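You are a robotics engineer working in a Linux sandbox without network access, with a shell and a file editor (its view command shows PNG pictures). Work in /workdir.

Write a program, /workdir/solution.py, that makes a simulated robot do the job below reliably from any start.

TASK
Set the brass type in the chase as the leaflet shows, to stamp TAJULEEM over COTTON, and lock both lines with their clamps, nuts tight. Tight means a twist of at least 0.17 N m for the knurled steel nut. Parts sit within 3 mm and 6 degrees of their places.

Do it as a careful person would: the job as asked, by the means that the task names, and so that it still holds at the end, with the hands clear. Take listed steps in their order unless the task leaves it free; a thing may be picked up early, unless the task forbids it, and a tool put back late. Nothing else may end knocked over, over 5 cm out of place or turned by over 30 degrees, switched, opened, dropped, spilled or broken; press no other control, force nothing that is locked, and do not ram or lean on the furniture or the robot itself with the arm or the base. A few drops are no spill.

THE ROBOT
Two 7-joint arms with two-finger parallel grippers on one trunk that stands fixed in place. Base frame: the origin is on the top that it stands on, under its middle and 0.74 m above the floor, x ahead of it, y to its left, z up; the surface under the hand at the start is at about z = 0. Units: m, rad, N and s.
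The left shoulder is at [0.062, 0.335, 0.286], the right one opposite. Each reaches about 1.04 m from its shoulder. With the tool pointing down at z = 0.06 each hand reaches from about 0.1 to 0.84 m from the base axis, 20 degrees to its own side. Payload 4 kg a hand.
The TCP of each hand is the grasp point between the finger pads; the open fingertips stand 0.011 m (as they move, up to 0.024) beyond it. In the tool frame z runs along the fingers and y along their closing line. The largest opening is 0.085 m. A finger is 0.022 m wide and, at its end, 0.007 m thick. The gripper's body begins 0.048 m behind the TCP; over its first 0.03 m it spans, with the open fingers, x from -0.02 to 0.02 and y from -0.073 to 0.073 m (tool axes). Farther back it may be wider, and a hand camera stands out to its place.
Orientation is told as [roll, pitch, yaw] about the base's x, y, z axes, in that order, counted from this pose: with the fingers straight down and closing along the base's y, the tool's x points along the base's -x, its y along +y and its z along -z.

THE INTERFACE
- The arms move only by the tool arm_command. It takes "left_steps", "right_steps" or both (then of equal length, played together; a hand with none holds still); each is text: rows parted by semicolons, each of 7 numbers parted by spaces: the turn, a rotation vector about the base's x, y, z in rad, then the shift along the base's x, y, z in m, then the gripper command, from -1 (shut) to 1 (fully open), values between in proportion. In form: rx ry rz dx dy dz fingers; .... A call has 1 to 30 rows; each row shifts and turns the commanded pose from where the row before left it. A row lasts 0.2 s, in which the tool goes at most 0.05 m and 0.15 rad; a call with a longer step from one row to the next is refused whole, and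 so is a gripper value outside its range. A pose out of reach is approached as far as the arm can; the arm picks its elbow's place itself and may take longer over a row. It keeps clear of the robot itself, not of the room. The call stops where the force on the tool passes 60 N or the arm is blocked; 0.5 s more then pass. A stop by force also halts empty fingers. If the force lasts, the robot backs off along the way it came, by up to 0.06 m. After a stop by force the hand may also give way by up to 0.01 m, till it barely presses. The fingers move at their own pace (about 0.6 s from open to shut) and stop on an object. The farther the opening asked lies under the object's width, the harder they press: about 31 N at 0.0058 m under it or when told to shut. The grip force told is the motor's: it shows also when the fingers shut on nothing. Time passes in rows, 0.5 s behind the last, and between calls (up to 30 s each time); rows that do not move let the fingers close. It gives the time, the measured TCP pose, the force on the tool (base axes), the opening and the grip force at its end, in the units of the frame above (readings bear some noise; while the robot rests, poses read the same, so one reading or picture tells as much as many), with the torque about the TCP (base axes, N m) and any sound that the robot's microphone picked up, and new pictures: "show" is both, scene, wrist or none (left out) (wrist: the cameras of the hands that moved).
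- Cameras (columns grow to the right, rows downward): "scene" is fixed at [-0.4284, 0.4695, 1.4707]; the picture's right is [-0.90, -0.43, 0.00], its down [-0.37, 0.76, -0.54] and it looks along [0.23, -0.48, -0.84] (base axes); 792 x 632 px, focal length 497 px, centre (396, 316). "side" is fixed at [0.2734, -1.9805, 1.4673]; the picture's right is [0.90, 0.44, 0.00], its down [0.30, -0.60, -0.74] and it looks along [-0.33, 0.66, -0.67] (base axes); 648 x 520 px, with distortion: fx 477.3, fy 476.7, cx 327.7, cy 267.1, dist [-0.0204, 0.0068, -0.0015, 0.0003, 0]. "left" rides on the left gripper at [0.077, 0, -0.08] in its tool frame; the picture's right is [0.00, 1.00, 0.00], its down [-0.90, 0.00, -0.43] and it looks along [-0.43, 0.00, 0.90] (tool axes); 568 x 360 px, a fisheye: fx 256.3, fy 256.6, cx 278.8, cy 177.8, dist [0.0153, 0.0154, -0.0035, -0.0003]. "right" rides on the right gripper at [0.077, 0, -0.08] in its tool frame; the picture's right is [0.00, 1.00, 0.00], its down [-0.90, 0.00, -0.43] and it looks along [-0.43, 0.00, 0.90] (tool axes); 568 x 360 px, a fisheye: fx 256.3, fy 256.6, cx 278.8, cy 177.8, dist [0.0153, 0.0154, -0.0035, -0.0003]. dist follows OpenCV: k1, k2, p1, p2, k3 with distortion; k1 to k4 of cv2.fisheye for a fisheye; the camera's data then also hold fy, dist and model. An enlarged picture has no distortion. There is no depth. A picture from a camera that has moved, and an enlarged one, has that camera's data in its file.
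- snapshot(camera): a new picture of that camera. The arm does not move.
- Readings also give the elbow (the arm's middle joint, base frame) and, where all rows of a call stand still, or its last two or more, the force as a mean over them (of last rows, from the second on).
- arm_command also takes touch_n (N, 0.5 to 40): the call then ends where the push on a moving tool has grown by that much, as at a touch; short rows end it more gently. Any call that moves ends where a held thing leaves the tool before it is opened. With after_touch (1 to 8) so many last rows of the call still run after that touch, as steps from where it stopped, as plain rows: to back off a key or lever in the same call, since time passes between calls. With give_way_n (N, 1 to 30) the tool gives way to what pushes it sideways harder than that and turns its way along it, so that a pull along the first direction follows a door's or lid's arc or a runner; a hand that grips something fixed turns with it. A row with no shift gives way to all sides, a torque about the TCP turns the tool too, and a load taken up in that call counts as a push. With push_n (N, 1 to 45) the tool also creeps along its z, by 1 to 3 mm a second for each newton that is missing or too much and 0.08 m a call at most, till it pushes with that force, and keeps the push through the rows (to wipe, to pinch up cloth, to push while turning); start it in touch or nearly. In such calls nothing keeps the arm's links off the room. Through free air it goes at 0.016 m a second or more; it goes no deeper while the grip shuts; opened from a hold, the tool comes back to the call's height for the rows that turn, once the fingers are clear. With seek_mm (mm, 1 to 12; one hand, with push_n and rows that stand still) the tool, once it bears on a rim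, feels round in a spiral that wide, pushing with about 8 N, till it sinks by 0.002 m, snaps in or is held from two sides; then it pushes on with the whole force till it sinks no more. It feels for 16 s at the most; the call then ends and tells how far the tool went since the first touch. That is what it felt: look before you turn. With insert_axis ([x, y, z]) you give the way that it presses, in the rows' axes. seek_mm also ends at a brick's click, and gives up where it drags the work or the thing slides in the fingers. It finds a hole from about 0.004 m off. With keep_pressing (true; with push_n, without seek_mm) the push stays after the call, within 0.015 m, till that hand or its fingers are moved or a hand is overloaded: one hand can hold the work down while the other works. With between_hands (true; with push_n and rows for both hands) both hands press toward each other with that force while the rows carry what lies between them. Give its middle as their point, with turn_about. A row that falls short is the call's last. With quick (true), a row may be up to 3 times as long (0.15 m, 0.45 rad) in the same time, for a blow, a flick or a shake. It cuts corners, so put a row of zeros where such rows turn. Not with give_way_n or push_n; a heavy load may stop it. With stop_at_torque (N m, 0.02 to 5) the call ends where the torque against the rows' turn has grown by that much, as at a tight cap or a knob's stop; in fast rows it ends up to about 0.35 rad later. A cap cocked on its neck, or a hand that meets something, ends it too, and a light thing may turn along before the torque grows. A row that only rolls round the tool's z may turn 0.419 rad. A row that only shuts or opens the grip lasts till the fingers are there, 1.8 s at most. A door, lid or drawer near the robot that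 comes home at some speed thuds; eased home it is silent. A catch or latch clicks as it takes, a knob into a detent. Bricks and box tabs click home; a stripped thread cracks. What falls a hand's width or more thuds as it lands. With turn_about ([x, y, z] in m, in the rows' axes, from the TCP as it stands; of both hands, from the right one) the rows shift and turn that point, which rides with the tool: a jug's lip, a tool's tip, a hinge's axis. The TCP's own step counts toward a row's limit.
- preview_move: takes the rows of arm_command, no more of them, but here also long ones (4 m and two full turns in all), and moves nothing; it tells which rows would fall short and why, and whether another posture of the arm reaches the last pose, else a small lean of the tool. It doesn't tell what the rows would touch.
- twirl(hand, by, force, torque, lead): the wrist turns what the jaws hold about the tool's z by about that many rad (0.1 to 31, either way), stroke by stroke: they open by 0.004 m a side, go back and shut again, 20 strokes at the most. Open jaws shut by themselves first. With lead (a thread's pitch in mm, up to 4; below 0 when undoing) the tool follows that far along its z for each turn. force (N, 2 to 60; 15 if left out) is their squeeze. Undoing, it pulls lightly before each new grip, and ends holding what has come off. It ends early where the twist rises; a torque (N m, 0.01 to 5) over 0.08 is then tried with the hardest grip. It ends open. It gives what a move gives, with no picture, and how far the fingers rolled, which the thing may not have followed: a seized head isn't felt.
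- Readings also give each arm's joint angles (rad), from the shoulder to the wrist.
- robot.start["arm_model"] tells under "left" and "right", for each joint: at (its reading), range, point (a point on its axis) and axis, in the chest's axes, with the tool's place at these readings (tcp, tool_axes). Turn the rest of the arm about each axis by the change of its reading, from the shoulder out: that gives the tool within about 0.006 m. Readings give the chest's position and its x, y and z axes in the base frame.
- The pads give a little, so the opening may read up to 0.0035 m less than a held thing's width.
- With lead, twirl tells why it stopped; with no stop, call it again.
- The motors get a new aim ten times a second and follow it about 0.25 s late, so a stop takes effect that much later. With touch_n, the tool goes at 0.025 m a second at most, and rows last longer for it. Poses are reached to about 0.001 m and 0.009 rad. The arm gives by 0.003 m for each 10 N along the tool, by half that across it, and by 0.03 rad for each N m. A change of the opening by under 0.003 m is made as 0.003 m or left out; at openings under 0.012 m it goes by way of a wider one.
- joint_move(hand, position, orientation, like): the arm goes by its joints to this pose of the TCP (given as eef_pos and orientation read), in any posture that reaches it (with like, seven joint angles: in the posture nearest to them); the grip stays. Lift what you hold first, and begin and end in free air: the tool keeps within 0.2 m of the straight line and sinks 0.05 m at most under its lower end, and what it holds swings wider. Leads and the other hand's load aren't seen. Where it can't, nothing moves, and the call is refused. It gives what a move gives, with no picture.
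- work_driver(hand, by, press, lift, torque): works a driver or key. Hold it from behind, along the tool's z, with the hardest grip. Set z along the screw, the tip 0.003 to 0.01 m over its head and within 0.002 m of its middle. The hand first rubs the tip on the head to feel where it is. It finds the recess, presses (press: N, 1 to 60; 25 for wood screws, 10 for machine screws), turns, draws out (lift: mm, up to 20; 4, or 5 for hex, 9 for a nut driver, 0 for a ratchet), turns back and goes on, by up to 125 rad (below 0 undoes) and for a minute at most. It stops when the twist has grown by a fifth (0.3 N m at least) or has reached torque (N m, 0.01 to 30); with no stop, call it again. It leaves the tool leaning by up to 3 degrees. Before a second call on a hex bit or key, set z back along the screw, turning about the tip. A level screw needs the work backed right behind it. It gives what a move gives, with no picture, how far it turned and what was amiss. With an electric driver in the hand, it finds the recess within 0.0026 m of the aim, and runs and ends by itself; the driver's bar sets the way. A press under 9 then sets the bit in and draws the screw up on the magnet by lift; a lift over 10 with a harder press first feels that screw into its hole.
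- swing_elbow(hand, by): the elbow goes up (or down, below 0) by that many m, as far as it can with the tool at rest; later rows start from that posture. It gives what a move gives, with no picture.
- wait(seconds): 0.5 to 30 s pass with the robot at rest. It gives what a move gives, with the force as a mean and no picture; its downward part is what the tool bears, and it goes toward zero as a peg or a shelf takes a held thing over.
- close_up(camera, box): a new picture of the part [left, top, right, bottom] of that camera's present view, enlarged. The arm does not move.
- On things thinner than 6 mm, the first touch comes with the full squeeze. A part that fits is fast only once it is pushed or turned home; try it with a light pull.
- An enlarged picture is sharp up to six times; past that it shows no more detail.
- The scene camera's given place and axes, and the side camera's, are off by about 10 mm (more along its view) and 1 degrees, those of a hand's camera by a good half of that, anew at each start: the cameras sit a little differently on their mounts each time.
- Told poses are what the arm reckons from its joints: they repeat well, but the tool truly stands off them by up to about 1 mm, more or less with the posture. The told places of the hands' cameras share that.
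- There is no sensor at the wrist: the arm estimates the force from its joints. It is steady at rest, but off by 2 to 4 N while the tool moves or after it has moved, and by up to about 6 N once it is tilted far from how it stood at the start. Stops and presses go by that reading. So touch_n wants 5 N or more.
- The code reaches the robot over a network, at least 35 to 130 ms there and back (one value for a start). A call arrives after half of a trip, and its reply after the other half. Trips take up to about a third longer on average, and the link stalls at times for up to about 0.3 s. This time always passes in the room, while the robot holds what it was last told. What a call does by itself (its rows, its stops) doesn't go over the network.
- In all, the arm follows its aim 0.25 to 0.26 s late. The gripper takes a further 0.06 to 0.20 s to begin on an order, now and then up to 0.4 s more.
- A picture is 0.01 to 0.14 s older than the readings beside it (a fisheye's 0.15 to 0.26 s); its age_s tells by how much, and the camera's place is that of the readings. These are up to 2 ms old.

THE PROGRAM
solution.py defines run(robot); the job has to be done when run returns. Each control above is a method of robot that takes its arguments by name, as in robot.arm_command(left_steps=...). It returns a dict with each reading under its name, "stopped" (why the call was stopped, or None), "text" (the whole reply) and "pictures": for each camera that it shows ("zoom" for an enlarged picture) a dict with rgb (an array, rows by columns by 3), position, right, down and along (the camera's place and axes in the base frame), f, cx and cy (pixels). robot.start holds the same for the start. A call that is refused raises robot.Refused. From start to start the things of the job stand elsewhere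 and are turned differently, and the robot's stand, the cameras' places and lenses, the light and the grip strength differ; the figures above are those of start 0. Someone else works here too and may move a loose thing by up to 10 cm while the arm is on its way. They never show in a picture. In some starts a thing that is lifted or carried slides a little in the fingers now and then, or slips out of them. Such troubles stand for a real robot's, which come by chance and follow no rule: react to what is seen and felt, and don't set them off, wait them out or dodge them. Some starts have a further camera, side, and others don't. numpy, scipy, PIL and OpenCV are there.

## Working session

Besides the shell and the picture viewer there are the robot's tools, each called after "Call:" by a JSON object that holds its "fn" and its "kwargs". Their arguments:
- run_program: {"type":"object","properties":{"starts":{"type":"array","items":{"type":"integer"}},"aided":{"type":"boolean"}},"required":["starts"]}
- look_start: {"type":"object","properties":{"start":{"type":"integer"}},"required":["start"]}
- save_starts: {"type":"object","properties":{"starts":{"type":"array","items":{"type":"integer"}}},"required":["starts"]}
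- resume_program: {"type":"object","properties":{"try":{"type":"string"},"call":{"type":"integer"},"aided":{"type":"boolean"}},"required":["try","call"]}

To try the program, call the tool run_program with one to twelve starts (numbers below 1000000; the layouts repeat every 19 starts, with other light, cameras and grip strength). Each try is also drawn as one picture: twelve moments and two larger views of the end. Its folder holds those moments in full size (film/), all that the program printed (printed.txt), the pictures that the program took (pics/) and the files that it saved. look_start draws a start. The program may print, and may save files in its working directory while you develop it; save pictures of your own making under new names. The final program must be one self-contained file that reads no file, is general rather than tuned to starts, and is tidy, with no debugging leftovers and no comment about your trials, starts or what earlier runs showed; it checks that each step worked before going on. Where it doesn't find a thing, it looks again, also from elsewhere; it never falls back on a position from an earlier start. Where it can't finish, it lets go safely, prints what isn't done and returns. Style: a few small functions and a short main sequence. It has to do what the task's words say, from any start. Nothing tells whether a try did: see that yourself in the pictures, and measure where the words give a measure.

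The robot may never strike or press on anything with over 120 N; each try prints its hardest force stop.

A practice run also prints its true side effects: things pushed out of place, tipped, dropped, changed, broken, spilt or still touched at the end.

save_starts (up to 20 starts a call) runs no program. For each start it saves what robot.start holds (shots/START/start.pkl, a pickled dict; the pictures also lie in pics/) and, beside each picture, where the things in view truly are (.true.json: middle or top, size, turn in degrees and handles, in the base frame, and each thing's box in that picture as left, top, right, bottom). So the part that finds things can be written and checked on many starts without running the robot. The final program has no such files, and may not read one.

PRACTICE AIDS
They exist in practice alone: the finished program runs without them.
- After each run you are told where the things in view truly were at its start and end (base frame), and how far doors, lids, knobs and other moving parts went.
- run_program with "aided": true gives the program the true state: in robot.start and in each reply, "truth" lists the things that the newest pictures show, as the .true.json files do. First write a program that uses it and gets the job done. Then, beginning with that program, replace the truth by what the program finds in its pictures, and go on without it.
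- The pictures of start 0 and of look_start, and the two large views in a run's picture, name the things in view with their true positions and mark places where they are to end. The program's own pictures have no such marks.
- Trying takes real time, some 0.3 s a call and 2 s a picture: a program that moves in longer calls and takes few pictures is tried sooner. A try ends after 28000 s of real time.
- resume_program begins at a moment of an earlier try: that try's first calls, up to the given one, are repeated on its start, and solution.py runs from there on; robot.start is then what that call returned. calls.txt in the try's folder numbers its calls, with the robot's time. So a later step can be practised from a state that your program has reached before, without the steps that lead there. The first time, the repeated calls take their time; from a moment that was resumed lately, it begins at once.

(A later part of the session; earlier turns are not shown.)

```bash
cd /workdir; cat src/c_arm.py; cat src/f_room.py
```

```text
# ---------------------------------------------------------------- arms

UPPER_ARM, FOREARM, HAND = 0.42, 0.314, 0.31
LENS = np.array([0.077, 0, -0.08])
WIDEST = 0.085
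ELBOW = 0.085    # least distance of its joint from a wall


def tip_reach(opening):
    """How far the fingertips stand beyond the TCP."""
    return np.interp(opening, [0.021, 0.03, 0.042, 0.06, WIDEST], [0.0243, 0.0236, 0.0223, 0.0188, 0.0107])


def finger_boxes(opening):
    y, z = opening / 2, tip_reach(opening)
    side = np.array([[[-0.011, y, z - 0.04], [0.011, y + 0.008, z]],
                     [[-0.018, y + 0.004, -0.06], [0.018, max(y + 0.03, 0.06), z - 0.036]]])
    return np.concatenate([side, np.sort(side * [1, -1, 1], axis=1)])


def lean_and_yaw(pose):
    axis = np.cross(-EZ, pose[:3, 2])
    lean = axis / (norm(axis) + 1e-12) * np.arccos(np.clip(-pose[2, 2], -1, 1))
    return lean, yaw_of(frame(turn=-lean) @ pose @ DOWN)


class Arm:
    def __init__(self, robot, name, wall_gap):
        self.robot, self.name, self.wall_gap = robot, name, wall_gap
        model = robot.start['arm_model'][name]
        self.shoulder = np.add(robot.start['chest position'], model['point'][1])
        self.rest = frame(self.shoulder * [1, 1, 0] + [0.52, 0, 0.66], -0.8 * EY) @ frame(turn=np.pi * EZ) @ DOWN
        self.roll_sign = np.sign(np.dot(model['axis'][6], model['tool_axes'][2]))
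        self.camera_fix, self.bench_colour = np.eye(4), np.float32([4.5, 4.66, 4.52])
        self.grip, self.parked, self.usable, self.misses = WIDEST, False, True, []
        self.read(robot.start)
        self.aim = self.pose
        self.lens = robot.start['pictures'][name]
        self.mount = inv(self.pose) @ camera_pose(self.lens)

    def read(self, reply):
        name = self.name
        turn = Rotation.from_euler('xyz', reply[name + '_orientation']).as_rotvec()
        self.pose = frame(reply[name + '_eef_pos'], turn) @ DOWN
        self.opening = reply[name + '_grip_width']
        self.force = np.array(reply[name + '_contact_force'])  # DEV
        self.twist = -self.pose[:3, 2] @ reply[name + '_wrist_torque']
        self.joints, self.elbow, self.clock = reply[name + '_joint angles'], np.array(reply[name + '_elbow']), reply['t']
        self.roll = self.roll_sign * self.joints[6]
        return reply

    def wrist(self, poses):
        """Where the wrist is, counted from the shoulder."""
        return poses[..., :3, 3] - HAND * poses[..., :3, 2] - self.shoulder

    def forearm(self, poses):
        """Which way the forearm points, with the elbow up."""
        out = self.wrist(poses)
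        stretch, radius = norm(out, axis=-1), norm(out[..., :2], axis=-1)
        cosine = (stretch ** 2 + FOREARM ** 2 - UPPER_ARM ** 2) / (2 * stretch * FOREARM)
        slope = np.arctan2(out[..., 2], radius) - np.arccos(np.clip(cosine, -1, 1))
        return out * [1, 1, 0] * (np.cos(slope) / radius)[..., None] + np.sin(slope)[..., None] * EZ

    def elbow_room(self, poses):
        """How far the elbow is from the walls, if it is up."""
        return self.wall_gap(self.shoulder + self.wrist(poses) - FOREARM * self.forearm(poses))

    def posture(self, poses):
        """Stretch of the arm, bend of the wrist and roll of the hand, with the elbow up."""
        z, y, forearm = poses[..., :3, 2], poses[..., :3, 1], self.forearm(poses)
        hinge = np.cross(z, forearm)
        bend = np.arccos(np.clip((z * forearm).sum(-1), -1, 1))
        return norm(self.wrist(poses), axis=-1), bend, np.arctan2((np.cross(hinge, y) * z).sum(-1), (y * hinge).sum(-1))

    def strain(self, poses):
        """Near 0 for easy poses, 1 and more for poses out of reach."""
        stretch, bend, roll = self.posture(poses)
        room_to_rise = norm(np.maximum(self.wrist(poses), [-9, -9, 0]), axis=-1)
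        return np.max([np.abs((stretch - 0.487) / 0.225) ** 6, np.maximum((0.487 - room_to_rise) / 0.22, 0) ** 6,
                       np.abs((bend - 1.1) / 0.88) ** 6, np.abs(roll / 2.9) ** 8], axis=0)

    def distrust(self, poses):
        """Rates poses by how often the hand failed to get near them, the more so if it was turned the same way."""
        misses = np.reshape(self.misses, (-1, 4, 4))
        close = norm(poses[:, None, :3, 3] - misses[:, :3, 3], axis=-1) < 0.06
        alike = np.einsum('nij,kij->nk', poses[:, :3, :3], misses[:, :3, :3]) > 2.98
        return np.minimum(close.sum(1), 2) + 0.7 * np.minimum((close & alike).sum(1), 2)

    def way(self, start, goal, winding=0):
        """Poses from start to goal that keep the wrist away from the shoulder."""
        s = np.linspace(0, 1, 80)[:, None]
        (lean0, yaw0), (lean1, yaw1) = lean_and_yaw(start), lean_and_yaw(goal)
        yaw = yaw0 + s * (wrapped(yaw1 - yaw0) + 2 * np.pi * winding)
        poses = np.tile(DOWN, (len(s), 1, 1))
        turns = Rotation.from_rotvec(lean0 + s * (lean1 - lean0)) * Rotation.from_rotvec(yaw * EZ)
        poses[:, :3, :3] = turns.as_matrix() @ DOWN[:3, :3]
        poses[:, :3, 3] = start[:3, 3] + s * (goal[:3, 3] - start[:3, 3])
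        out = self.wrist(poses) * [1, 1, 0]
        radius = norm(out, axis=1, keepdims=True)
        least = radius[0] + s * (radius[-1] - radius[0])
        poses[:, :3, 3] += out * np.maximum(np.minimum(least, 0.29) / radius - 1, 0)
        return poses

    def wound_way(self, start, goal, roll):
        """The way to goal on which the last joint stays clear of its ends, and its strain."""
        best = None
        for winding in (0, -1, 1):
            poses = self.way(start, goal, winding)
            rolls = np.unwrap(self.posture(poses)[2])
            rolls += 2 * np.pi * np.round((roll - rolls[0]) / (2 * np.pi))
            if best is None or abs(rolls[-1]) < best[0]:
                best = abs(rolls[-1]), poses
        return best[1]

    def steps(self, poses, pace):
        """Cuts a path that begins at the commanded pose into steps that the arm accepts."""
        poses = np.concatenate([[self.aim], poses])
        turns = Rotation.from_matrix(poses[:, :3, :3])
        length = np.maximum((turns[1:] * turns[:-1].inv()).magnitude() / 0.135,
                            norm(np.diff(poses[:, :3, 3], axis=0), axis=1) / pace)
        along = np.r_[0, np.cumsum(length + 1e-9)]
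        cuts = np.linspace(0, along[-1], int(along[-1]) + 2)[1:]
        places = np.array([np.interp(cuts, along, p) for p in poses[:, :3, 3].T]).T
        return [frame(place, turn) for place, turn in zip(places, Slerp(along, turns)(cuts).as_rotvec())]

    def command(self, steps, **options):
        """One call that goes through the steps; tells whether the hand came to the last."""
        moves = [(*turn_of(b @ inv(a)), *(b - a)[:3, 3]) for a, b in zip([self.aim, *steps], steps)]
        moves = np.diff(np.cumsum(moves, axis=0).round(4), axis=0, prepend=0)    # the robot takes four decimals
        fingers = np.clip(2 * self.grip / WIDEST - 1, -1, 1)
        text = ';'.join(' '.join(f'{value:.4f}' for value in (*move, fingers)) for move in moves)
        reply = self.read(self.robot.arm_command(**{self.name + '_steps': text}, **options))
        there = near(self.pose, steps[-1], 0.01, 0.05)
        self.aim = self.pose if reply['stopped'] or not there and 'out of reach' in reply['text'] else steps[-1]
        if self.grip == 0 and self.opening < 5 * MM:
            self.grip = 1 * MM
            raise Trouble('the fingers are empty')
        return there and not reply['stopped']

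    def safe_count(self, steps):
        """How many of the steps keep the elbow off the walls, although it may swing as the hand turns."""
        poses = np.array([self.aim, *steps[:30]])
        turns, room = Rotation.from_matrix(poses[:, :3, :3]), self.elbow_room(poses)
        swing = 0.075 * np.cumsum((turns[1:] * turns[:-1].inv()).magnitude())
        return np.argmin([*(self.wall_gap(self.elbow) + room[1:] - room[0] - swing > ELBOW), False])

    def follow(self, poses, pace=0.045, rest=1, **options):
        steps = self.steps(poses, pace) + [poses[-1]] * rest
        while steps:
            if self.safe_count(steps) < min(len(steps), 6) and self.wall_gap(self.elbow) < self.elbow_room(self.pose) - 0.04:
                before = self.wall_gap(self.elbow)  # DEV
                self.read(self.robot.swing_elbow(hand=self.name, by=0.3))
                print('swung', self.robot.n, round(before, 3), round(self.wall_gap(self.elbow), 3), round(self.elbow_room(self.pose), 3))  # DEV
            count = max(self.safe_count(steps), 2)
            if not self.command(steps[:count], **options):
                return False
            steps = steps[count:]
        return True

    def feel(self, direction, distance):
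        """Creeps on until the hand lags behind its aim; tells whether it met something within the distance."""
        for _ in range(round(distance / (1.2 * MM))):
            self.follow([frame(1.2 * MM * direction) @ self.aim])
            if (self.aim - self.pose)[:3, 3] @ direction > 1.5 * MM:
                return True
        return False

    def settle(self, goal):
        """In free air: learns how far the hand rests from its aim, and makes up for a large miss."""
        for _ in range(2):
            if near(self.pose, goal, 1.3 * MM, 0.012) or not near(self.pose, goal, 0.04, 0.2):
                break
            self.aim = self.pose
            self.follow([goal], rest=2)
        miss = inv(self.aim) @ self.pose
        share = 0.3 if near(self.pose, goal, 2.5 * MM, 0.025) else 1
        self.aim = self.aim @ frame(share * miss[:3, 3], share * turn_of(miss))
        return share < 1

    def untwist(self, goal):
        """Goes by the joints to a high pose, with the elbow up and the wrist unwound."""
        angles = Rotation.from_matrix((goal @ DOWN)[:3, :3]).as_euler('xyz')
        with contextlib.suppress(self.robot.Refused):
            self.read(self.robot.joint_move(hand=self.name, position=goal[:3, 3].tolist(), orientation=angles.tolist(),
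                                            like=[0, 0.1, 0, 1, 0, 1.3, 0]))
            self.aim = self.pose

        self.grip = opening
        self.command([self.aim])

    def view(self, point=None, radius=0.0):
        """A picture from the hand: all of it, or enlarged round a point."""
        if point is None:
            return View(self, self.robot.snapshot(camera=self.name)['pictures'][self.name])
        lens, local = self.lens, moved(inv(self.pose @ self.mount @ self.camera_fix), point)
        middle, half = lens_pixels(lens, local), max(lens['f'] * np.arctan(radius / norm(local)), 30)
        size = lens['rgb'].shape[1::-1]
        low, high = np.clip(middle - half, 0, np.subtract(size, 40)), np.clip(middle + half, 40, size)
        reply = self.robot.close_up(camera=self.name, box=[int(v) for v in (*low, *high)])
        return View(self, reply['pictures']['zoom'])


# ---------------------------------------------------------------- getting about

SWEEP = 0.062    # fingertips clear all that lies on the bench at this height of the TCP
LEAFLET = 0.21, 0.29, 1.75    # half width, height and slope
TRAY_WALL = 0.011
PATIENCE = 7000    # s
LOOK, HIGH = 0.17, 0.38    # distances of a close look and of an overview
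HAND_POINTS = np.r_[
    grid([-0.011, 0.011], [-0.025, 0.025], [0.02]), grid([-0.02, 0.02], [-0.07, 0, 0.07], [-0.02, -0.07]),
    grid([0.06, 0.1], [-0.025, 0.025], [-0.06, -0.1]), grid([0.09], [-0.05, 0.05], [-0.15, -0.19]),
    [(x, y, z) for x, y in circle(0, 0, 0.045, 6) for z in (-0.1, -0.2, -0.33)]]


class Room:
    """The two arms and the tall things that they have to keep away from."""

    def __init__(self, robot):
        self.robot = robot
        self.arms = [Arm(robot, name, self.wall_gap) for name in ('left', 'right')]
        self.middle = self.leaflet = self.chase = None
        self.sightings, self.filled, self.load = [], [], None
        self.doubt, self.chance = 0.0, np.random.default_rng(0)

    def wall_gap(self, points):
        """How far points are from the walls by the bench; until that is found, from walls next to the shoulders."""
        if self.middle is None:
            return 0.44 - np.abs(points[..., 1])
        x, y, _ = np.moveaxis(moved(inv(self.middle), points), -1, 0)
        return np.minimum(x + 0.61, 0.44 - y)

    def clearance(self, poses, hand=HAND_POINTS):
        """How far the hand is, in each pose, from the leaflet, the robot's columns and the work place's borders."""
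        points = all_moved(poses, hand)
        x, y, z = np.moveaxis(moved(inv(self.middle), points), -1, 0)
        side, back, up = np.moveaxis(moved(inv(self.leaflet), points), -1, 0)
        gaps = [np.max([np.abs(side) - LEAFLET[0], (up - LEAFLET[2] * back) / 2, z - LEAFLET[1]], axis=0),
                np.max([0.54 - x, (z - LEAFLET[2] * (y - 0.07)) / 2, z - LEAFLET[1]], axis=0),
                np.maximum(0.49 - x, z - 0.07), x + 0.6, 0.38 - y, points[..., 0] + 0.1,
                norm(points[..., :2], axis=-1) - np.where(z < 0.15, 0.065, 0.045)]
        column = np.where(hand[:, 2] > 0, 0.055, 0.069)    # only the fingertips may come close
        gaps += [norm(points[..., :2] - arm.shoulder[:2], axis=-1) - column for arm in self.arms]
        return np.min(gaps, axis=(0, 2))

    def empty_slots(self):
        return [slot for slot in SLOTS if slot not in self.filled]

    def wanted(self):
        """The faces by which the missing parts may be known, for each material."""
        missing = [slot.shape for slot in self.empty_slots()]
        faces = [face for face in FACES if face.shape in missing + BLOCKS]
        return {shape.material: [face for face in faces if face.shape.material == shape.material] for shape in missing}

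    def covers(self, chase):
        """The parts that are in their slots."""
        return [slot.at(chase @ slot.pose) for slot in self.filled]

    def solids(self, chase):
        return [Part(CHASE.faces[0], chase), *self.covers(chase)]

    def free(self, points, views):
        """Which points are in open air: above everything, or with bare bench or tray showing behind them."""
        free = points[..., 2] > 0.08
        points = points[~free]
        height = points[..., 2] - BENCH_TOP
        lowness = np.max([sampled(view.lowness, view.pixels(points), cv2.INTER_NEAREST) for view in views], axis=0)
        tallest = np.where(moved(inv(self.middle), points)[..., 0] > 0.46, 0.08, 0.04)
        floor = np.choose(lowness, [tallest, TRAY_WALL, 0])
        on_chase = (np.abs(moved(inv(self.chase), points)[..., :2]) < CHASE.high[:2] + 4 * MM).all(-1)
        clear = height > np.where(on_chase, 0, floor) + 1.2 * MM
        clear[on_chase] &= outside(self.solids(self.chase), points[on_chase], 1.2 * MM)
        free[~free] = clear
        return free

    def effort(self, arm, poses, hand=HAND_POINTS):
        """What it costs to bring the hand to each pose; 9 and more where it can't be done."""
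        strain, gap, elbow = arm.strain(poses), self.clearance(poses, hand), arm.elbow_room(poses)
        turn = np.arccos(np.clip((np.einsum('nij,ij->n', poses[:, :3, :3], arm.pose[:3, :3]) - 1) / 2, -1, 1))
        lean = np.arccos(np.clip(-poses[:, 2, 2], -1, 1))
        barred = (strain > 1) | (gap < 0.004) | (lean > 1.15) | (elbow < ELBOW) | (not arm.usable)
        return (9 * barred + 0.5 * np.minimum(strain, 1) + 15 * np.maximum(0.03 - gap, 0) + arm.distrust(poses)
                + np.maximum(lean, 3 * lean - 1.6) + 8 * np.maximum(0.16 - elbow, 0) + (0.4 if arm.parked else 0.07 * turn))

    def route(self, arm, start, goal):
        """The lowest path from one pose to another that is clear and in reach, or None."""
        for height, inward in itertools.product((SWEEP + 0.02, 0.15, 0.23, 0.33), (0, 0.1)):
            above = [start.copy(), goal.copy()]
            for pose in above:
                if pose[2, 3] < height:
                    toward = (arm.shoulder - pose[:3, 3]) * [1, 1, 0]
                    pose[:3, 3] += inward * toward / norm(toward) + (height - pose[2, 3]) * EZ
            roll = arm.roll if start is arm.pose else arm.posture(start)[2]
            path = np.concatenate([arm.way(start, above[0]), arm.wound_way(*above, roll), arm.way(above[1], goal)])
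            gap = np.minimum(self.clearance(path), arm.elbow_room(path) - ELBOW + 0.015)
            if gap.min() > min(0.015, gap[0] - 0.002, gap[-1] - 0.002) and arm.posture(path)[0].max() < 0.722:
                return path
        return None

    def park(self, arm):
        path = self.route(arm, arm.pose, arm.rest)
        if path is None or not arm.follow(path, rest=0):
            out = arm.wrist(arm.pose) * [1, 1, 0]
            ease = np.clip(0.42 - norm(out), -0.06, 0.06) * out / norm(out)
            arm.follow([frame(ease + max(z - arm.pose[2, 3], 0) * EZ) @ arm.pose for z in (0.16, 0.45)])
        if arm.pose[2, 3] > 0.15:
            arm.untwist(arm.rest)
        if arm.pose[2, 3] < 0.4:
            raise Trouble(f'the {arm.name} arm could not get out of the way')
        arm.parked = True

    def travel(self, arm, goal):
        """Brings one hand to a pose in free air, after parking the other; tells whether it got there."""
        if arm.clock > PATIENCE and not self.load:
            raise Stuck('it takes too long')
        for other in self.arms:
            if other is not arm and not other.parked:
                self.park(other)
        for again in (False, True):
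            if (again or abs(arm.joints[2]) > 1.3) and not self.load:
                self.park(arm)
            path, last = self.route(arm, arm.pose, goal), arm.parked or self.load
            if path is not None:
                arm.parked = False
                arm.follow(path, rest=2)
                if arm.settle(goal):
                    return True
            if last:
                break
        arm.misses.append(goal)
        return False

    def look(self, point, distance, radius, cost, arms=None):
        """An enlarged picture of a point; cost(rays, poses) rates the lines of sight."""
        poses = LOOKING.copy()
        rays = np.einsum('nij,nj->ni', poses[:, :3, :3], SIGHTS)
        poses[:, :3, 3] = point - distance * rays - poses[:, :3, :3] @ LENS
        lowest = (poses[:, 2, :3] @ HAND_POINTS.T).min(1) + poses[:, 2, 3]
        arms = arms or self.arms
        costs = np.array([self.effort(arm, poses) + cost(rays, poses) + 9 * (lowest < 0.05) for arm in arms])
        for _ in range(6):
            which, best = np.unravel_index(costs.argmin(), costs.shape)
            arms[which].grip = WIDEST
            if costs[which, best] < 9 and self.travel(arms[which], poses[best]):
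                return arms[which].view(point, radius)
            costs[which, norm(poses[:, :3, 3] - poses[best, :3, 3], axis=1) < 0.05] = 99
        return None


def looking_poses():
    """Turns of the tool, each with a line of sight in the tool's frame that passes above the fingers."""
    leans = [(0, 0, 0)] + [(size * np.cos(a), size * np.sin(a), 0) for size in (0.3, 0.6) for a in np.arange(8) * np.pi / 4]
    turns = [frame(turn=lean) @ frame(turn=yaw * EZ) @ DOWN for lean in leans for yaw in np.arange(12) * np.pi / 6]
    sights = np.array([(0, 0, 1), (-0.22, 0, 1), (-0.47, 0, 1), (-0.2, 0.45, 1), (-0.2, -0.45, 1)])
    sights /= norm(sights, axis=1, keepdims=True)
    return np.repeat(turns, len(sights), axis=0), np.tile(sights, (len(turns), 1))


LOOKING, SIGHTS = looking_poses()
TURNS = LOOKING[::5]


def along(direction, weight=2.0):
    return lambda rays, poses: weight * norm(rays - np.divide(direction, norm(direction)), axis=1)


def aside(view, point):
    """Rates lines of sight to a point by how well they pair with that of a view."""
    first = (point - view.pose[:3, 3]) / norm(point - view.pose[:3, 3])
    return lambda rays, poses: 4 * np.abs(norm(rays - first, axis=1) - 0.46) + 1 + rays[:, 2]
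```

```bash
cd /workdir; cat src/h_handle.py; cat src/z_main.py
```

```text
# ---------------------------------------------------------------- choosing a hold

PITCH, TIGHT, PROBE = 1 * MM, 0.17, 0.7    # the thread, the least twist in N m, the turn that tests it
STROKES = 30
SLACK = 4 * MM    # between each open finger and the part
Plan = collections.namedtuple('Plan', 'cost arm grip width goal')


def finger_points(width, slack):
    """Points on the outside of the fingers, in the tool's frame."""
    ys = width / 2 + slack + np.array([0, 4, 8]) * MM
    return grid(np.linspace(-0.011, 0.011, 7), [*ys, *-ys], tip_reach(width) - np.array([0, 4, 8, 13, 19, 26]) * MM)


def hand_points(width):
    """Points on the open fingers, and a little way outside the rest of the hand."""
    links = grid([-0.022, 0.022], np.array([-1, -0.5, 0.5, 1]) * (width / 2 + 0.04), [-0.008, -0.03])
    body = [(x, y, z) for x, y in circle(0, 0, 0.05) for z in -np.arange(0.085, 0.25, 0.018)]
    return np.r_[finger_points(width, SLACK) * [1.1, 1, 1], links, HAND_POINTS[4:24] * [1.12, 1.12, 1] + [0, 0, 0.006], body]


def closing_lines(part):
    """How the fingers may close: along one of the part's axes, or level on the edges of a tilted part.

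    Gives each line, a direction across it, and how far above the part's middle the pads are of use.
    """
    up = part.pose[2, :3]
    lines = [(np.eye(3)[k], np.eye(3)[k - 1], 1) for k in range(2 if part.name == 'clamp' else 3)]
    if np.abs(up).max() < 0.97:
        lines += [(line / norm(line), up, 2 * MM) for line in np.cross(up, np.eye(3)) if norm(line) > 0.4]
    return lines


def holds(part):
    """For each way that the hand may point: poses of the tool in the part's frame, and how poorly each holds."""
    shape = part.shape
    cloud = shape.cloud - shape.middle
    for (line, across, top), sign, angle in itertools.product(closing_lines(part), (1, -1), np.arange(0, 360, 10)):
        y = sign * line
        z = Rotation.from_rotvec(np.radians(angle) * y).apply(across)
        if part.pose[2, :3] @ z > -0.48:
            continue
        turn, width = np.c_[np.cross(y, z), y, z], 2 * np.abs((shape.corners - shape.middle) @ y).max()
        face = (cloud[(np.abs(cloud @ y) < 0.76 * MM) & (cloud @ z > -top)] @ turn)[:, ::2]
        face = np.unique(face.round(5), axis=0)
        offsets = grid(np.arange(-24, 25, 1.0) * MM, face[:, 1].min() + np.arange(3, 17) * MM)
        apart = face - offsets[:, None]
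        touching = (np.abs(apart[..., 0]) < 0.011) & (apart[..., 1] < 0)
        area = 2.25 * touching.sum(1) + 1e-3
        poor = 60 / area + 20 * np.abs(touching @ face[:, 0] * 2.25 / area) + 12 * np.abs(offsets[:, 0])
        poses = np.tile(frame(), (len(offsets), 1, 1))
        poses[:, :3, :3] = turn
        poses[:, :3, 3] = shape.middle + (offsets - [0, tip_reach(width)]) @ turn[:, ::2].T
        firm = area > 55
        if shape.name == 'nut' and abs(y[2]) < 0.7:    # the pads meet a round rim only in its middle
            firm &= (np.abs(offsets[:, 0]) < 6 * MM) & (offsets[:, 1] > (2 - 3.5 * abs(z[2])) * MM)
        order = np.flatnonzero(firm)[np.argsort(poor[firm])]
        for spin in np.radians(np.arange(0, 90 if shape.name == 'nut' and part.pose[2, 2] > 0.97 else 1, 10)):
            yield frame(turn=spin * EZ) @ poses[order], poor[order], width


def best_plan(room, part, goals, suits, extra=None):
    """The easiest way to take a part to one of the goals, which differ only in place and bearing."""
    plans = []
    for grips, poor, width in holds(part):
        fit = suits(goals[0] @ grips, width)
        if fit.any():
            fit[fit] = room.free(all_moved(part.pose @ grips[fit], hand_points(width)), part.views).all(1)
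        if fit.any():
            shut = all_moved(part.pose @ grips[fit], finger_points(width, 0))
            fit[fit] = (outside(room.solids(room.chase), shut, 0.8 * MM) & (shut[..., 2] > 0)).all(1)
        if fit.any():
            grip = grips[fit.argmax()]
            for arm in room.arms:
                costs = poor[fit.argmax()] + room.effort(arm, (part.pose @ grip)[None]) + room.effort(arm, goals @ grip)
                costs += room.doubt * room.chance.random(len(goals)) + (0 if extra is None else extra(goals @ grip, width))
                plans.append(Plan(costs.min() + room.doubt * room.chance.random(), arm, grip, width, goals[costs.argmin()]))
    for plan in sorted([plan for plan in plans if plan.cost < 8], key=lambda plan: plan.cost):
        hold = part.pose @ plan.grip
        trips = (plan.arm.rest, backed(hold, 0.035)), (hold, frame(0.03 * EZ) @ plan.goal @ plan.grip)
        if all(room.route(plan.arm, *trip) is not None for trip in trips):
            return plan
    return None


def seating_plan(room, part, slot):
    """A plan that takes a part straight to its slot, with the hand upright and clear of the type before it."""
    def suits(tools, width):
        local = inv(room.chase @ slot.pose) @ tools
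        upright = local[:, 2, 2] < -0.999
        if part.name == 'nut':
            return upright & (norm(local[:, :2, 3], axis=1) < 0.1 * MM)
        tips = all_moved(local, finger_points(width, 0))
        return (upright & (np.abs(local[:, 1, 1]) > 0.999) & (tips[..., 0].max(1) < part.shape.high[0] - 2.2 * MM)
                & (tips[..., 2].min(1) > (RAILS + 1.9) * MM - slot.pose[2, 3]))

    goals = room.chase @ slot.pose @ part.shape.alike
    plans = [best_plan(room, part, group, suits) for group in ([goals] if part.name == 'nut' else goals[:, None])]
    return min(filter(None, plans), key=lambda plan: plan.cost, default=None)


def resting_poses(part, turn_over):
    """How a part may be put down on the bench, in order of choice: upright, as it lies, or on a side.

    It may be left leaning the way it lay, but so little that it settles on the side that is meant.
    """
    up, shape = part.pose[2, :3], part.shape
    lying = np.eye(3)[np.abs(up).argmax()] * np.sign(up[np.abs(up).argmax()])
    upright = max((pose[:3, 2] for pose in shape.alike), key=up.__matmul__)
    choices = [EX, EY, lying] if turn_over or up @ upright < -0.7 else [upright, lying]
    for axis in (axis for axis in choices if np.abs(axis) @ shape.size < 0.03):
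        lean = up - (up @ axis) * axis
        if norm(lean) > 0.2:
            safe = 0.5 / np.max(np.abs(lean) / shape.size) / (np.abs(axis) @ shape.size)
            axis = axis + lean * min(safe, 0.5 / norm(lean), 1 / max(up @ axis, 0.01))
        pose = frame()
        pose[:3, :3] = Rotation.align_vectors([EZ], [axis])[0].as_matrix()
        yield frame([*-moved(pose, shape.middle)[:2], -moved(pose, shape.corners)[:, 2].min()]) @ pose


def next_effort(room, sites, rest):
    """What it will cost to stand a part up from each site or, if it stands, to take it to the chase."""
    lean = rest[:3, 2] * [1, 1, 0]
    lies = norm(lean) > 0.7
    fingers, closing = -EZ - lies * lean, rest[:3, int(abs(rest[2, 1]) < 0.7)]
    turn = Rotation.align_vectors([fingers, closing], [EZ, EY], [100, 1])[0].as_rotvec()
    hands, over_chase = sites @ backed(frame(0.015 * EZ, turn), 0.015), room.chase @ frame(0.04 * EZ)[None] @ DOWN
    costs = [room.effort(arm, hands @ flip) + (0 if lies else room.effort(arm, over_chase @ flip))
             for arm in room.arms for flip in (frame(), frame(turn=np.pi * EZ))]
    return np.minimum(np.min(costs, axis=0), 3) + 2 * norm((sites - room.chase)[:, :3, 3], axis=1)


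def shifting_plan(room, part, turn_over):
    """A plan that takes a part to a bare spot near the chase."""
    part.views += filter(None, [room.look(part.middle, HIGH, 0.12, along(-EZ))])
    view = room.look(tiles(room, [0], [-0.1])[0], HIGH, 0.2, along(-EZ))
    if view is None:
        return None
    views = [view, view.arm.view()]
    spots = moved(room.middle, grid(np.arange(-6, 7) * 0.04, [-0.2, -0.17, -0.14, -0.11, -0.09, 0.09], [0]))
    disc = np.array([(*point, 2 * MM) for scale in (0.2, 0.45, 0.7, 1) for point in circle(0, 0, scale, 16)])
    spots = spots[room.free(spots[:, None] + disc * [*[0.022 + part.shape.size[0] / 2] * 2, 1], views).all(1)]
    sites = np.array([frame(spot, yaw * EZ) for spot in spots for yaw in np.arange(12) * np.pi / 6])

    def suits(tools, width):
        return all_moved(tools, hand_points(width))[..., 2].min(1) > BENCH_TOP + 1.5 * MM

    def extra(awkward, tools, width):
        return awkward + 9 * ~room.free(all_moved(tools, hand_points(width)), views).all(1)

    plans = (best_plan(room, part, sites @ rest, suits, functools.partial(extra, next_effort(room, sites, rest)))
             for rest in resting_poses(part, turn_over) if len(sites))
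    return next(filter(None, plans), None)


# ---------------------------------------------------------------- handling

def reach(room, arm, pose):
    if not room.travel(arm, pose):
        raise Trouble(f'the {arm.name} hand did not get there')


def backed(pose, distance):
    return pose @ frame(-distance * EZ)


def withdraw(arm):
    """Draws the fingers straight back, and a leaning hand then upward."""
    back = backed(arm.pose, 0.035)
    arm.follow([back, frame(0.05 * norm(back[:2, 2]) * EZ) @ back], pace=0.03)


def check_hold(part, plan):
    least = part.shape.size.min() if part.fallen else plan.width
    if not least - 4 * MM < plan.arm.opening < plan.width + 3 * MM:
        raise Trouble(f'the {part.name} is not in the fingers')


def take(room, part, plan):
    """Picks a part up, after a last look from right above it."""
    arm = plan.arm
    arm.grip = plan.width + 2 * SLACK
    reach(room, arm, backed(part.pose @ plan.grip, 0.035))
    view = arm.view(part.middle, 0.02 + part.shape.size[0] / 2)
    seen = fitted(part, [view], SLIGHT, room.solids(room.chase), on_bench=not part.fallen)
    print('take', arm.name, round(plan.cost, 2), 'seen', round(seen.score, 2), ((seen.middle - part.middle) / MM).round(1))  # DEV
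    if seen.score < (0.2 if part.fallen else 0.3):
        raise Trouble(f'the {part.name} is no longer where it was')
    goal = frame((seen.middle - part.middle) * [1, 1, 0]) @ part.pose @ plan.grip
    arm.follow([backed(goal, 0.022)], rest=0)
    arm.follow([goal], rest=2, touch_n=9)
    if not near(arm.pose, goal, 2 * MM, 0.03):
        arm.misses.append(goal)
        raise Trouble(f'the fingers did not get down round the {part.name}')
    room.load, room.sightings = (part, plan), [other for other in room.sightings if norm(other.middle - part.middle) > 0.012]
    arm.set_grip(0)
    print('gripped', round(arm.opening / MM, 1), round(plan.width / MM, 1), (inv(goal) @ arm.pose)[:3, 3].round(4))  # DEV
    check_hold(part, plan)
    if not arm.follow([frame(0.02 * EZ) @ arm.pose], pace=0.02, rest=0, touch_n=20):
        let_go(room, arm)
        raise Trouble(f'the {part.name} is caught')


def in_hand(part, plan):
    """Where the part sits in the fingers, as a picture shows it."""
    arm = plan.arm
    expected = part.at(arm.pose @ inv(plan.grip))
    check_hold(part, plan)
    view = arm.view(expected.middle, 0.02 + part.shape.size[0] / 2)
    tries = [expected, match(part.face, view, expected.pose @ part.face.pose, 8 * MM)]
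    return max((fitted(guess, [view], GRIPPED, on_bench=False) for guess in tries), key=lambda part: part.score)


def loosen_grip(arm):
    arm.set_grip(min(max(arm.opening, 0.012) + 2 * SLACK + 2 * MM, WIDEST))


def let_go(room, arm):
    loosen_grip(arm)
    room.load = None
    withdraw(arm)


def put_down(room, part, plan):
    """Stands the part in the hand on the bench."""
    arm, tool = plan.arm, plan.goal @ plan.grip
    reach(room, arm, frame(0.03 * EZ) @ tool)
    check_hold(part, plan)
    arm.follow([frame(2 * MM * EZ) @ tool], touch_n=7)
    arm.feel(-EZ, 8 * MM)
    let_go(room, arm)
    room.sightings.append(Part(part.face, plan.goal, 1.0))


def way_out(room, part):
    """Where to draw a part that can't be gripped: along the chase, or on the bench away from what is next to it."""
    x, y, _ = moved(inv(room.chase), part.middle)
    if abs(x) < CHASE.high[0] and abs(y) < CHASE.high[1]:
        return room.chase[:3, 0] * (-1 if x > -0.045 else 1)
    place, ring = part.middle * [1, 1, 0], np.c_[circle(0, 0, 0.022, 24), np.zeros(24)]
    way = room.free(place + ring + 3 * MM * EZ, part.views) @ ring + 0.05 * (room.chase[:3, 3] * [1, 1, 0] - place)
    return way / norm(way)


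def drag(room, part):
    """Draws a part a little way along under the lowest edge of the shut fingertips."""
    way, cloud = way_out(room, part), moved(part.pose, part.shape.cloud)
    top = cloud[norm((cloud - part.middle)[:, :2], axis=1) < 13 * MM, 2].max() + 1 * MM
    poses = TURNS.copy()
    tips = all_moved(poses, grid([-0.011, 0.011], [-0.007, 0.007], [tip_reach(0)]))
    lowest = tips[..., 2:] < tips[..., 2:].min(1, keepdims=True) + 1 * MM
    poses[:, :3, 3] = [*part.middle[:2], top] + 3 * MM * way - (tips * lowest).sum(1) / lowest.sum(1)
    costs = np.array([room.effort(arm, poses, HAND_POINTS[4:]) for arm in room.arms])
    costs += 0.3 * np.abs(poses[:, :3, 0] @ way) + room.doubt * room.chance.random(costs.shape)
    which, best = np.unravel_index(costs.argmin(), costs.shape)
    if costs[which, best] > 8:
        raise Trouble(f'the {part.name} is out of reach')
    arm, pose = room.arms[which], poses[best]
    print('drag', arm.name, costs.min().round(2), way.round(2), pose[:3, 2].round(2), pose[:3, 0].round(2))  # DEV
    arm.grip = 1 * MM
    reach(room, arm, frame(0.04 * way * norm(pose[:2, 2]) + 0.03 * EZ) @ pose)
    arm.follow([frame(0.012 * EZ) @ pose, frame(2 * MM * EZ) @ pose], touch_n=8)
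    if arm.feel(-EZ, 10 * MM):
        arm.follow([frame(15 * MM * way) @ arm.aim], pace=0.004, touch_n=15)
    withdraw(arm)


class Target:
    """The pose of the tool that brings the part, as it is held, into its slot; found while hovering near it."""

    def __init__(self, room, part, plan, back=0):
        arm = plan.arm
        reach(room, arm, frame((0.042 - plan.goal[2, 3]) * EZ - back * MM * room.chase[:3, 0]) @ plan.goal @ plan.grip)
        held = in_hand(part, plan)
        self.chase, fit = chase_below(room, arm, held)
        slid = inv(arm.pose @ inv(plan.grip)) @ held.pose
        print('aim', round(held.score, 2), (slid[:3, 3] / MM).round(1), np.degrees(turn_of(slid)).round(1), 'chase', round(fit, 2), ((inv(room.chase) @ self.chase)[:3, 3] / MM).round(1), np.degrees(turn_of(inv(room.chase) @ self.chase)).round(2))  # DEV
        if held.score < 0.45 or fit < 0.3:
            raise Trouble(f'the {part.name} could not be made out over the chase')
        self.goal = self.chase @ inv(room.chase) @ plan.goal
        if near(slid, frame(), 1, 0.03):
            self.tool = frame(moved(self.goal, part.shape.middle) - held.middle) @ arm.pose
        else:
            self.tool = self.goal @ inv(held.pose) @ arm.pose
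        if not outside(room.solids(self.chase), moved(self.tool, finger_points(plan.width, 0)), 0.3 * MM).all():
            raise Trouble(f'the {part.name} has slid too far in the fingers')

    def at(self, *offset):
        """The tool's pose, shifted by some mm along the chase's axes."""
        return frame(self.chase[:3, :3] @ offset * MM) @ self.tool

    def height(self, arm):
        return (arm.pose - self.tool)[2, 3] / MM

    def report(self, arm, what):  # DEV
        print(' ', what, ((inv(self.chase) @ arm.pose - inv(self.chase) @ self.tool)[:3, 3] / MM).round(1), arm.force.round(1))  # DEV


def chase_below(room, arm, cover):
    return chase_seen(arm.view(moved(arm.pose, [0.05, 0, 0.05]), 0.1), room.chase, room.covers(room.chase) + [cover])


def lower(arm, target, x, name):
    """Lowers what the hand holds until it bears on the floor of the channel."""
    arm.follow([target.at(x, 0, 2)], touch_n=8)
    felt = arm.feel(-EZ, 8 * MM)
    target.report(arm, 'floor')  # DEV
    if not felt or target.height(arm) > 4:
        arm.follow([target.at(x, 0, 34)])
        raise Trouble(f'the {name} did not go in')


def seat_type(room, part, plan):
    """Lowers a piece into its channel and slides it up to the piece before it."""
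    arm, target, forward = plan.arm, Target(room, part, plan, back=5), room.chase[:3, 0]
    arm.follow([target.at(-5, 0, 28)])
    lower(arm, target, -5, part.name)
    height = target.height(arm) + 1.4
    arm.follow([target.at(-5, 0, height)], rest=0)
    arm.follow([target.at(-0.5, 0, height)], pace=0.003)
    arm.feel(forward, 5 * MM)
    target.report(arm, 'slid')  # DEV
    arm.follow([frame(-1 * MM * forward - 1.8 * MM * EZ) @ arm.aim])
    let_go(room, arm)


def onto_stud(room, part, plan):
    """Lowers a clamp or a nut until the stud is in its hole."""
    arm, top = plan.arm, STUD_TOP - (plan.goal - room.chase)[2, 3] / MM
    for x, y in [(0, 0), (0, 0), *circle(0, 0, 1.5, 4)]:
        target = Target(room, part, plan)
        arm.follow([target.at(x, y, top + 4)])
        arm.feel(-EZ, 9.6 * MM)
        target.report(arm, 'stud')  # DEV
        if target.height(arm) < top - 1.2 and (part.name == 'nut' or in_hand(part, plan).pose[2, 2] > 0.998):
            return target
    raise Trouble(f'the {part.name} did not go onto its stud')


def seat_clamp(room, part, plan):
    lower(plan.arm, onto_stud(room, part, plan), 0, part.name)
    let_go(room, plan.arm)


def roll_range(room, arm):
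    """How far back and ahead the hand can roll where it is."""
    turns = np.arange(-70, 71) / 10
    gaps = room.clearance(np.array([arm.pose @ frame(turn=turn * EZ) for turn in [0, *turns]]))
    barred = turns[(gaps[1:] < min(0.012, gaps[0] - 0.002)) | (np.abs(turns + arm.roll) > 2.85)]
    return barred[barred < 0].max() + 0.1, barred[barred > 0].min() - 0.1


def roll(arm, angle, depth=0.0, **options):
    return arm.follow([arm.aim @ frame(s * depth * EZ, s * angle * EZ) for s in np.arange(1, 9) / 8], **options)


def probe_nut(arm):
    """Turns on in small steps. Gives the greatest twist, and whether the nut stood still under the hardest grip.

    If it does, the pads ride over its knurl and the opening goes up and down.
    """
    readings = []
    for _ in range(10):
        roll(arm, PROBE / 10)
        readings.append((arm.twist, arm.opening))
    twists, openings = np.transpose(readings)
    print('  twists', twists.round(2), (openings * 1e4 - 200).round())  # DEV
    return twists.max(), np.abs(np.diff(openings)).sum() > 1.2 * MM


def screw_down(room, arm, seat):
    """Turns the nut on a stud toward its seat, stroke by stroke, until it stands still and has taken the twist."""
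    width = SHAPES['nut'].size[0]
    place = moved(seat, [0, 0, 3 * MM + tip_reach(width)])
    room.load, held = None, []
    for _ in range(STROKES):
        arm.set_grip(width + 10 * MM)
        if not arm.follow([frame(place - arm.aim[:3, 3]) @ arm.aim], pace=0.005, rest=0, touch_n=15):
            raise Trouble('the fingers did not get down round the nut')
        roll(arm, max(roll_range(room, arm)[0], -1.2 if held else -5))
        slack, stroke = arm.twist, 0.2 if held else np.clip(roll_range(room, arm)[1] - PROBE, 0, 4)
        arm.set_grip(0)
        if abs(arm.opening - width) > 4 * MM or not roll(arm, stroke, 1 * MM + PITCH * stroke / (2 * np.pi)):
            raise Trouble('the nut does not turn on its stud')
        twist, still = probe_nut(arm)
        held = held + [twist - slack] if still else []
        print('  at', round(slack, 2), ((arm.pose[:3, 3] - place) / MM).round(1), arm.force.round())  # DEV
        if len(held) > 1 and max(held) > 1.2 * TIGHT:
            return let_go(room, arm)
    raise Stuck('a nut does not get tight')


def seat_nut(room, part, plan):
    screw_down(room, plan.arm, onto_stud(room, part, plan).goal)


def resume_nut(room, slot):
    """Goes back to a nut that is on its stud, and screws it down."""
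    poses = room.chase @ slot.pose @ frame(0.06 * EZ) @ TURNS[:12]
    costs = np.array([room.effort(arm, poses) for arm in room.arms])
    which, best = np.unravel_index(costs.argmin(), costs.shape)
    arm = room.arms[which]
    arm.grip = slot.shape.size[0] + 10 * MM
    reach(room, arm, poses[best])
    screw_down(room, arm, chase_below(room, arm, slot.at(room.chase @ slot.pose))[0] @ slot.pose)


# ---------------------------------------------------------------- checking

def shows_in(slot, room, chase, view):
    """Whether a picture shows the part in its slot."""
    expected = slot.at(chase @ slot.pose)
    others = [part for part in room.solids(chase) if not near(part.pose, expected.pose, 1 * MM, 0.1)]
    seen = fitted(expected, [view], LOOSE / 2, others, on_bench=False)
    off = inv(expected.pose) @ seen.pose  # DEV
    print('sits', slot.name, round(seen.score, 2), (off[:3, 3] / MM).round(1), np.degrees(turn_of(off)).round(1))  # DEV
    return seen.score > (0.5 if slot.name == 'clamp' else 0.65) and near(seen.pose, expected.pose, 2 * MM, 0.07)


def misplaced(room, slots):
    """The slots in which the part does not show from any of several sides."""
    for sight in ([0, 0.2, -1], [0.3, -0.2, -1], [-0.3, 0, -1]):
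        unseen, slots = list(slots), []
        while unseen:
            middle = unseen[0].middle
            view = look_by_chase(room, moved(room.chase, middle + 0.01 * EZ), LOOK, 0.07, sight)
            close = [slot for slot in unseen if norm(slot.middle - middle) < 0.06]
            unseen = [slot for slot in unseen if slot not in close]
            slots += [slot for slot in close if not (view and shows_in(slot, room, room.chase, view))]
    return slots


def sits_right(room, arm, slot):
    """Whether the part shows in its slot, from where the hand is or else from farther off."""
    part = slot.at(room.chase @ slot.pose)
    chase, view = chase_below(room, arm, part)[0], arm.view(part.middle, 0.02 + part.shape.size[0] / 2)
    return shows_in(slot, room, chase, view) or not misplaced(room, [slot])


# ---------------------------------------------------------------- the job

LINES = {CHANNEL: [*'TAJULEEM'], -CHANNEL: ['spacer', *'COTTON', 'spacer']}
ATTEMPTS = 15
PLAY = 0.15    # mm left between neighbours


def layout():
    """The parts at their poses in the chase, in the leaflet's order."""
    places = []
    for y, names in LINES.items():
        widths = np.array([SHAPES[name].size[0] / MM + PLAY for name in names])
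        places += [(name, x, y, FLOOR) for name, x in zip(names, STOP - widths.cumsum() + widths / 2)]
    places += [('clamp', STUD - HOLE, y, FLOOR) for y in LINES] + [('nut', STUD, y, FLOOR + TAIL) for y in LINES]
    return [Part(SHAPES[name].faces[0], frame(np.multiply(place, MM))) for name, *place in places]


SLOTS = layout()


def empty_hand(room):
    """After a mishap: puts back what is still in the fingers, and draws the hand up."""
    if room.load:
        part, plan = room.load
        try:
            check_hold(part, plan)
            put_down(room, part, plan._replace(goal=part.pose))
        except Trouble:
            let_go(room, plan.arm)
    for arm in room.arms:
        if arm.grip == 0:
            let_go(room, arm)
        if arm.pose[2, 3] < SWEEP:
            withdraw(arm)


def stand_clear(room):
    with contextlib.suppress(Trouble, room.robot.Refused):
        empty_hand(room)
        for arm in room.arms:
            if room.chase is not None and not arm.parked:
                room.park(arm)


def shift(room, part, turn_over=False):
    """Carries a part to a bare spot on the bench."""
    plan = shifting_plan(room, part, turn_over)
    print('shift', turn_over, plan and plan.goal[:3, 3].round(3))  # DEV
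    if plan is None:
        if part.fallen or room.doubt:
            drag(room, part)
        raise Trouble(f'there is no way to take hold of the {part.name}')
    take(room, part, plan)
    put_down(room, part, plan)


def clear_chase(room, shape):
    """Carries a part that lies loose on the chase to the bench; a nut that is on its stud is screwed down instead."""
    for failures in range(8):
        part, room.doubt = find_fallen(room, shape, room.chase[:3, 3], 0.11, 0.06), 0.15 * failures
        if part is None:
            return
        slot = room.empty_slots()[0]
        off = moved(inv(room.chase), part.middle) - slot.middle
        try:
            if part.name == slot.name == 'nut' and norm(off[:2]) < 3 * MM and abs(part.pose[2, 2]) > 0.98:
                resume_nut(room, slot)
                return room.filled.append(slot)
            shift(room, part)
        except Trouble as trouble:
            print('Trying again:', trouble)
            empty_hand(room)


def undo_knocked(room):
    """Takes each unlocked line apart again, as far as the first part that is out of place."""
    for y in LINES:
        line = [slot for slot in room.filled if slot.middle[1] * y > 0]
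        wrong = misplaced(room, line) if line and line[-1].name != 'nut' else []
        while set(wrong) & set(line):
            print('unlocking', line[-1].name)  # DEV
            room.filled.remove(line[-1])
            clear_chase(room, line.pop().shape)


def recover(room, shape, places):
    """After a mishap: empties the hand, clears the chase, and looks at the bench round the hand and some places."""
    places = [arm.pose[:3, 3] * [1, 1, 0] for arm in room.arms if not arm.parked] + places
    empty_hand(room)
    follow_chase(room)
    clear_chase(room, shape)
    undo_knocked(room)
    survey(room, places)


def advance(room, slot, tries, afresh):
    """Brings a part to its slot; or first to a bare spot, if the hand can't do it in one go or is to begin afresh."""
    part, room.doubt = find(room, slot.name), 0.1 * tries
    plan = part.name == slot.name and not part.fallen and not afresh and seating_plan(room, part, slot)
    try:
        if not plan:
            return shift(room, part, turn_over=part.name == 'block' and tries % 2)
        take(room, part, plan)
        {'clamp': seat_clamp, 'nut': seat_nut}.get(slot.name, seat_type)(room, part, plan)
        if not sits_right(room, plan.arm, slot):
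            raise (Stuck if slot.name == 'nut' else Trouble)(f'the {slot.name} does not sit right')
        room.filled.append(slot)
    except Trouble as trouble:
        print('Trying again:', trouble)
        recover(room, SHAPES.get(part.name, slot.shape), [part.middle])
        raise


def fill_chase(room):
    tries, failures = collections.Counter(), 0
    while room.empty_slots():
        slot = room.empty_slots()[0]
        if tries[slot] == ATTEMPTS:
            raise Stuck(f'the {slot.name} could not be set')
        try:
            advance(room, slot, tries[slot], afresh=failures % 4 == 3)
            failures = 0
        except Trouble:
            failures += 1
        tries[slot] += 1


def get_ready(room):
    find_chase(room)
    for arm in room.arms:
        arm.usable = calibrate(room, arm) or calibrate(room, arm)
    if room.chase is None:
        raise Stuck('the chase could not be measured')


def run(robot):
    room = Room(robot)
    try:
        get_ready(room)
        fill_chase(room)
        follow_chase(room)
        wrong = misplaced(room, SLOTS)
        print('Out of place: ' + ', '.join(slot.name for slot in wrong) if wrong else 'Both lines are locked.')
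    except (Stuck, Trouble, robot.Refused) as reason:
        print(f'Stopped, as {reason}. Not done:', ', '.join(slot.name for slot in room.empty_slots()))
    stand_clear(room)
```

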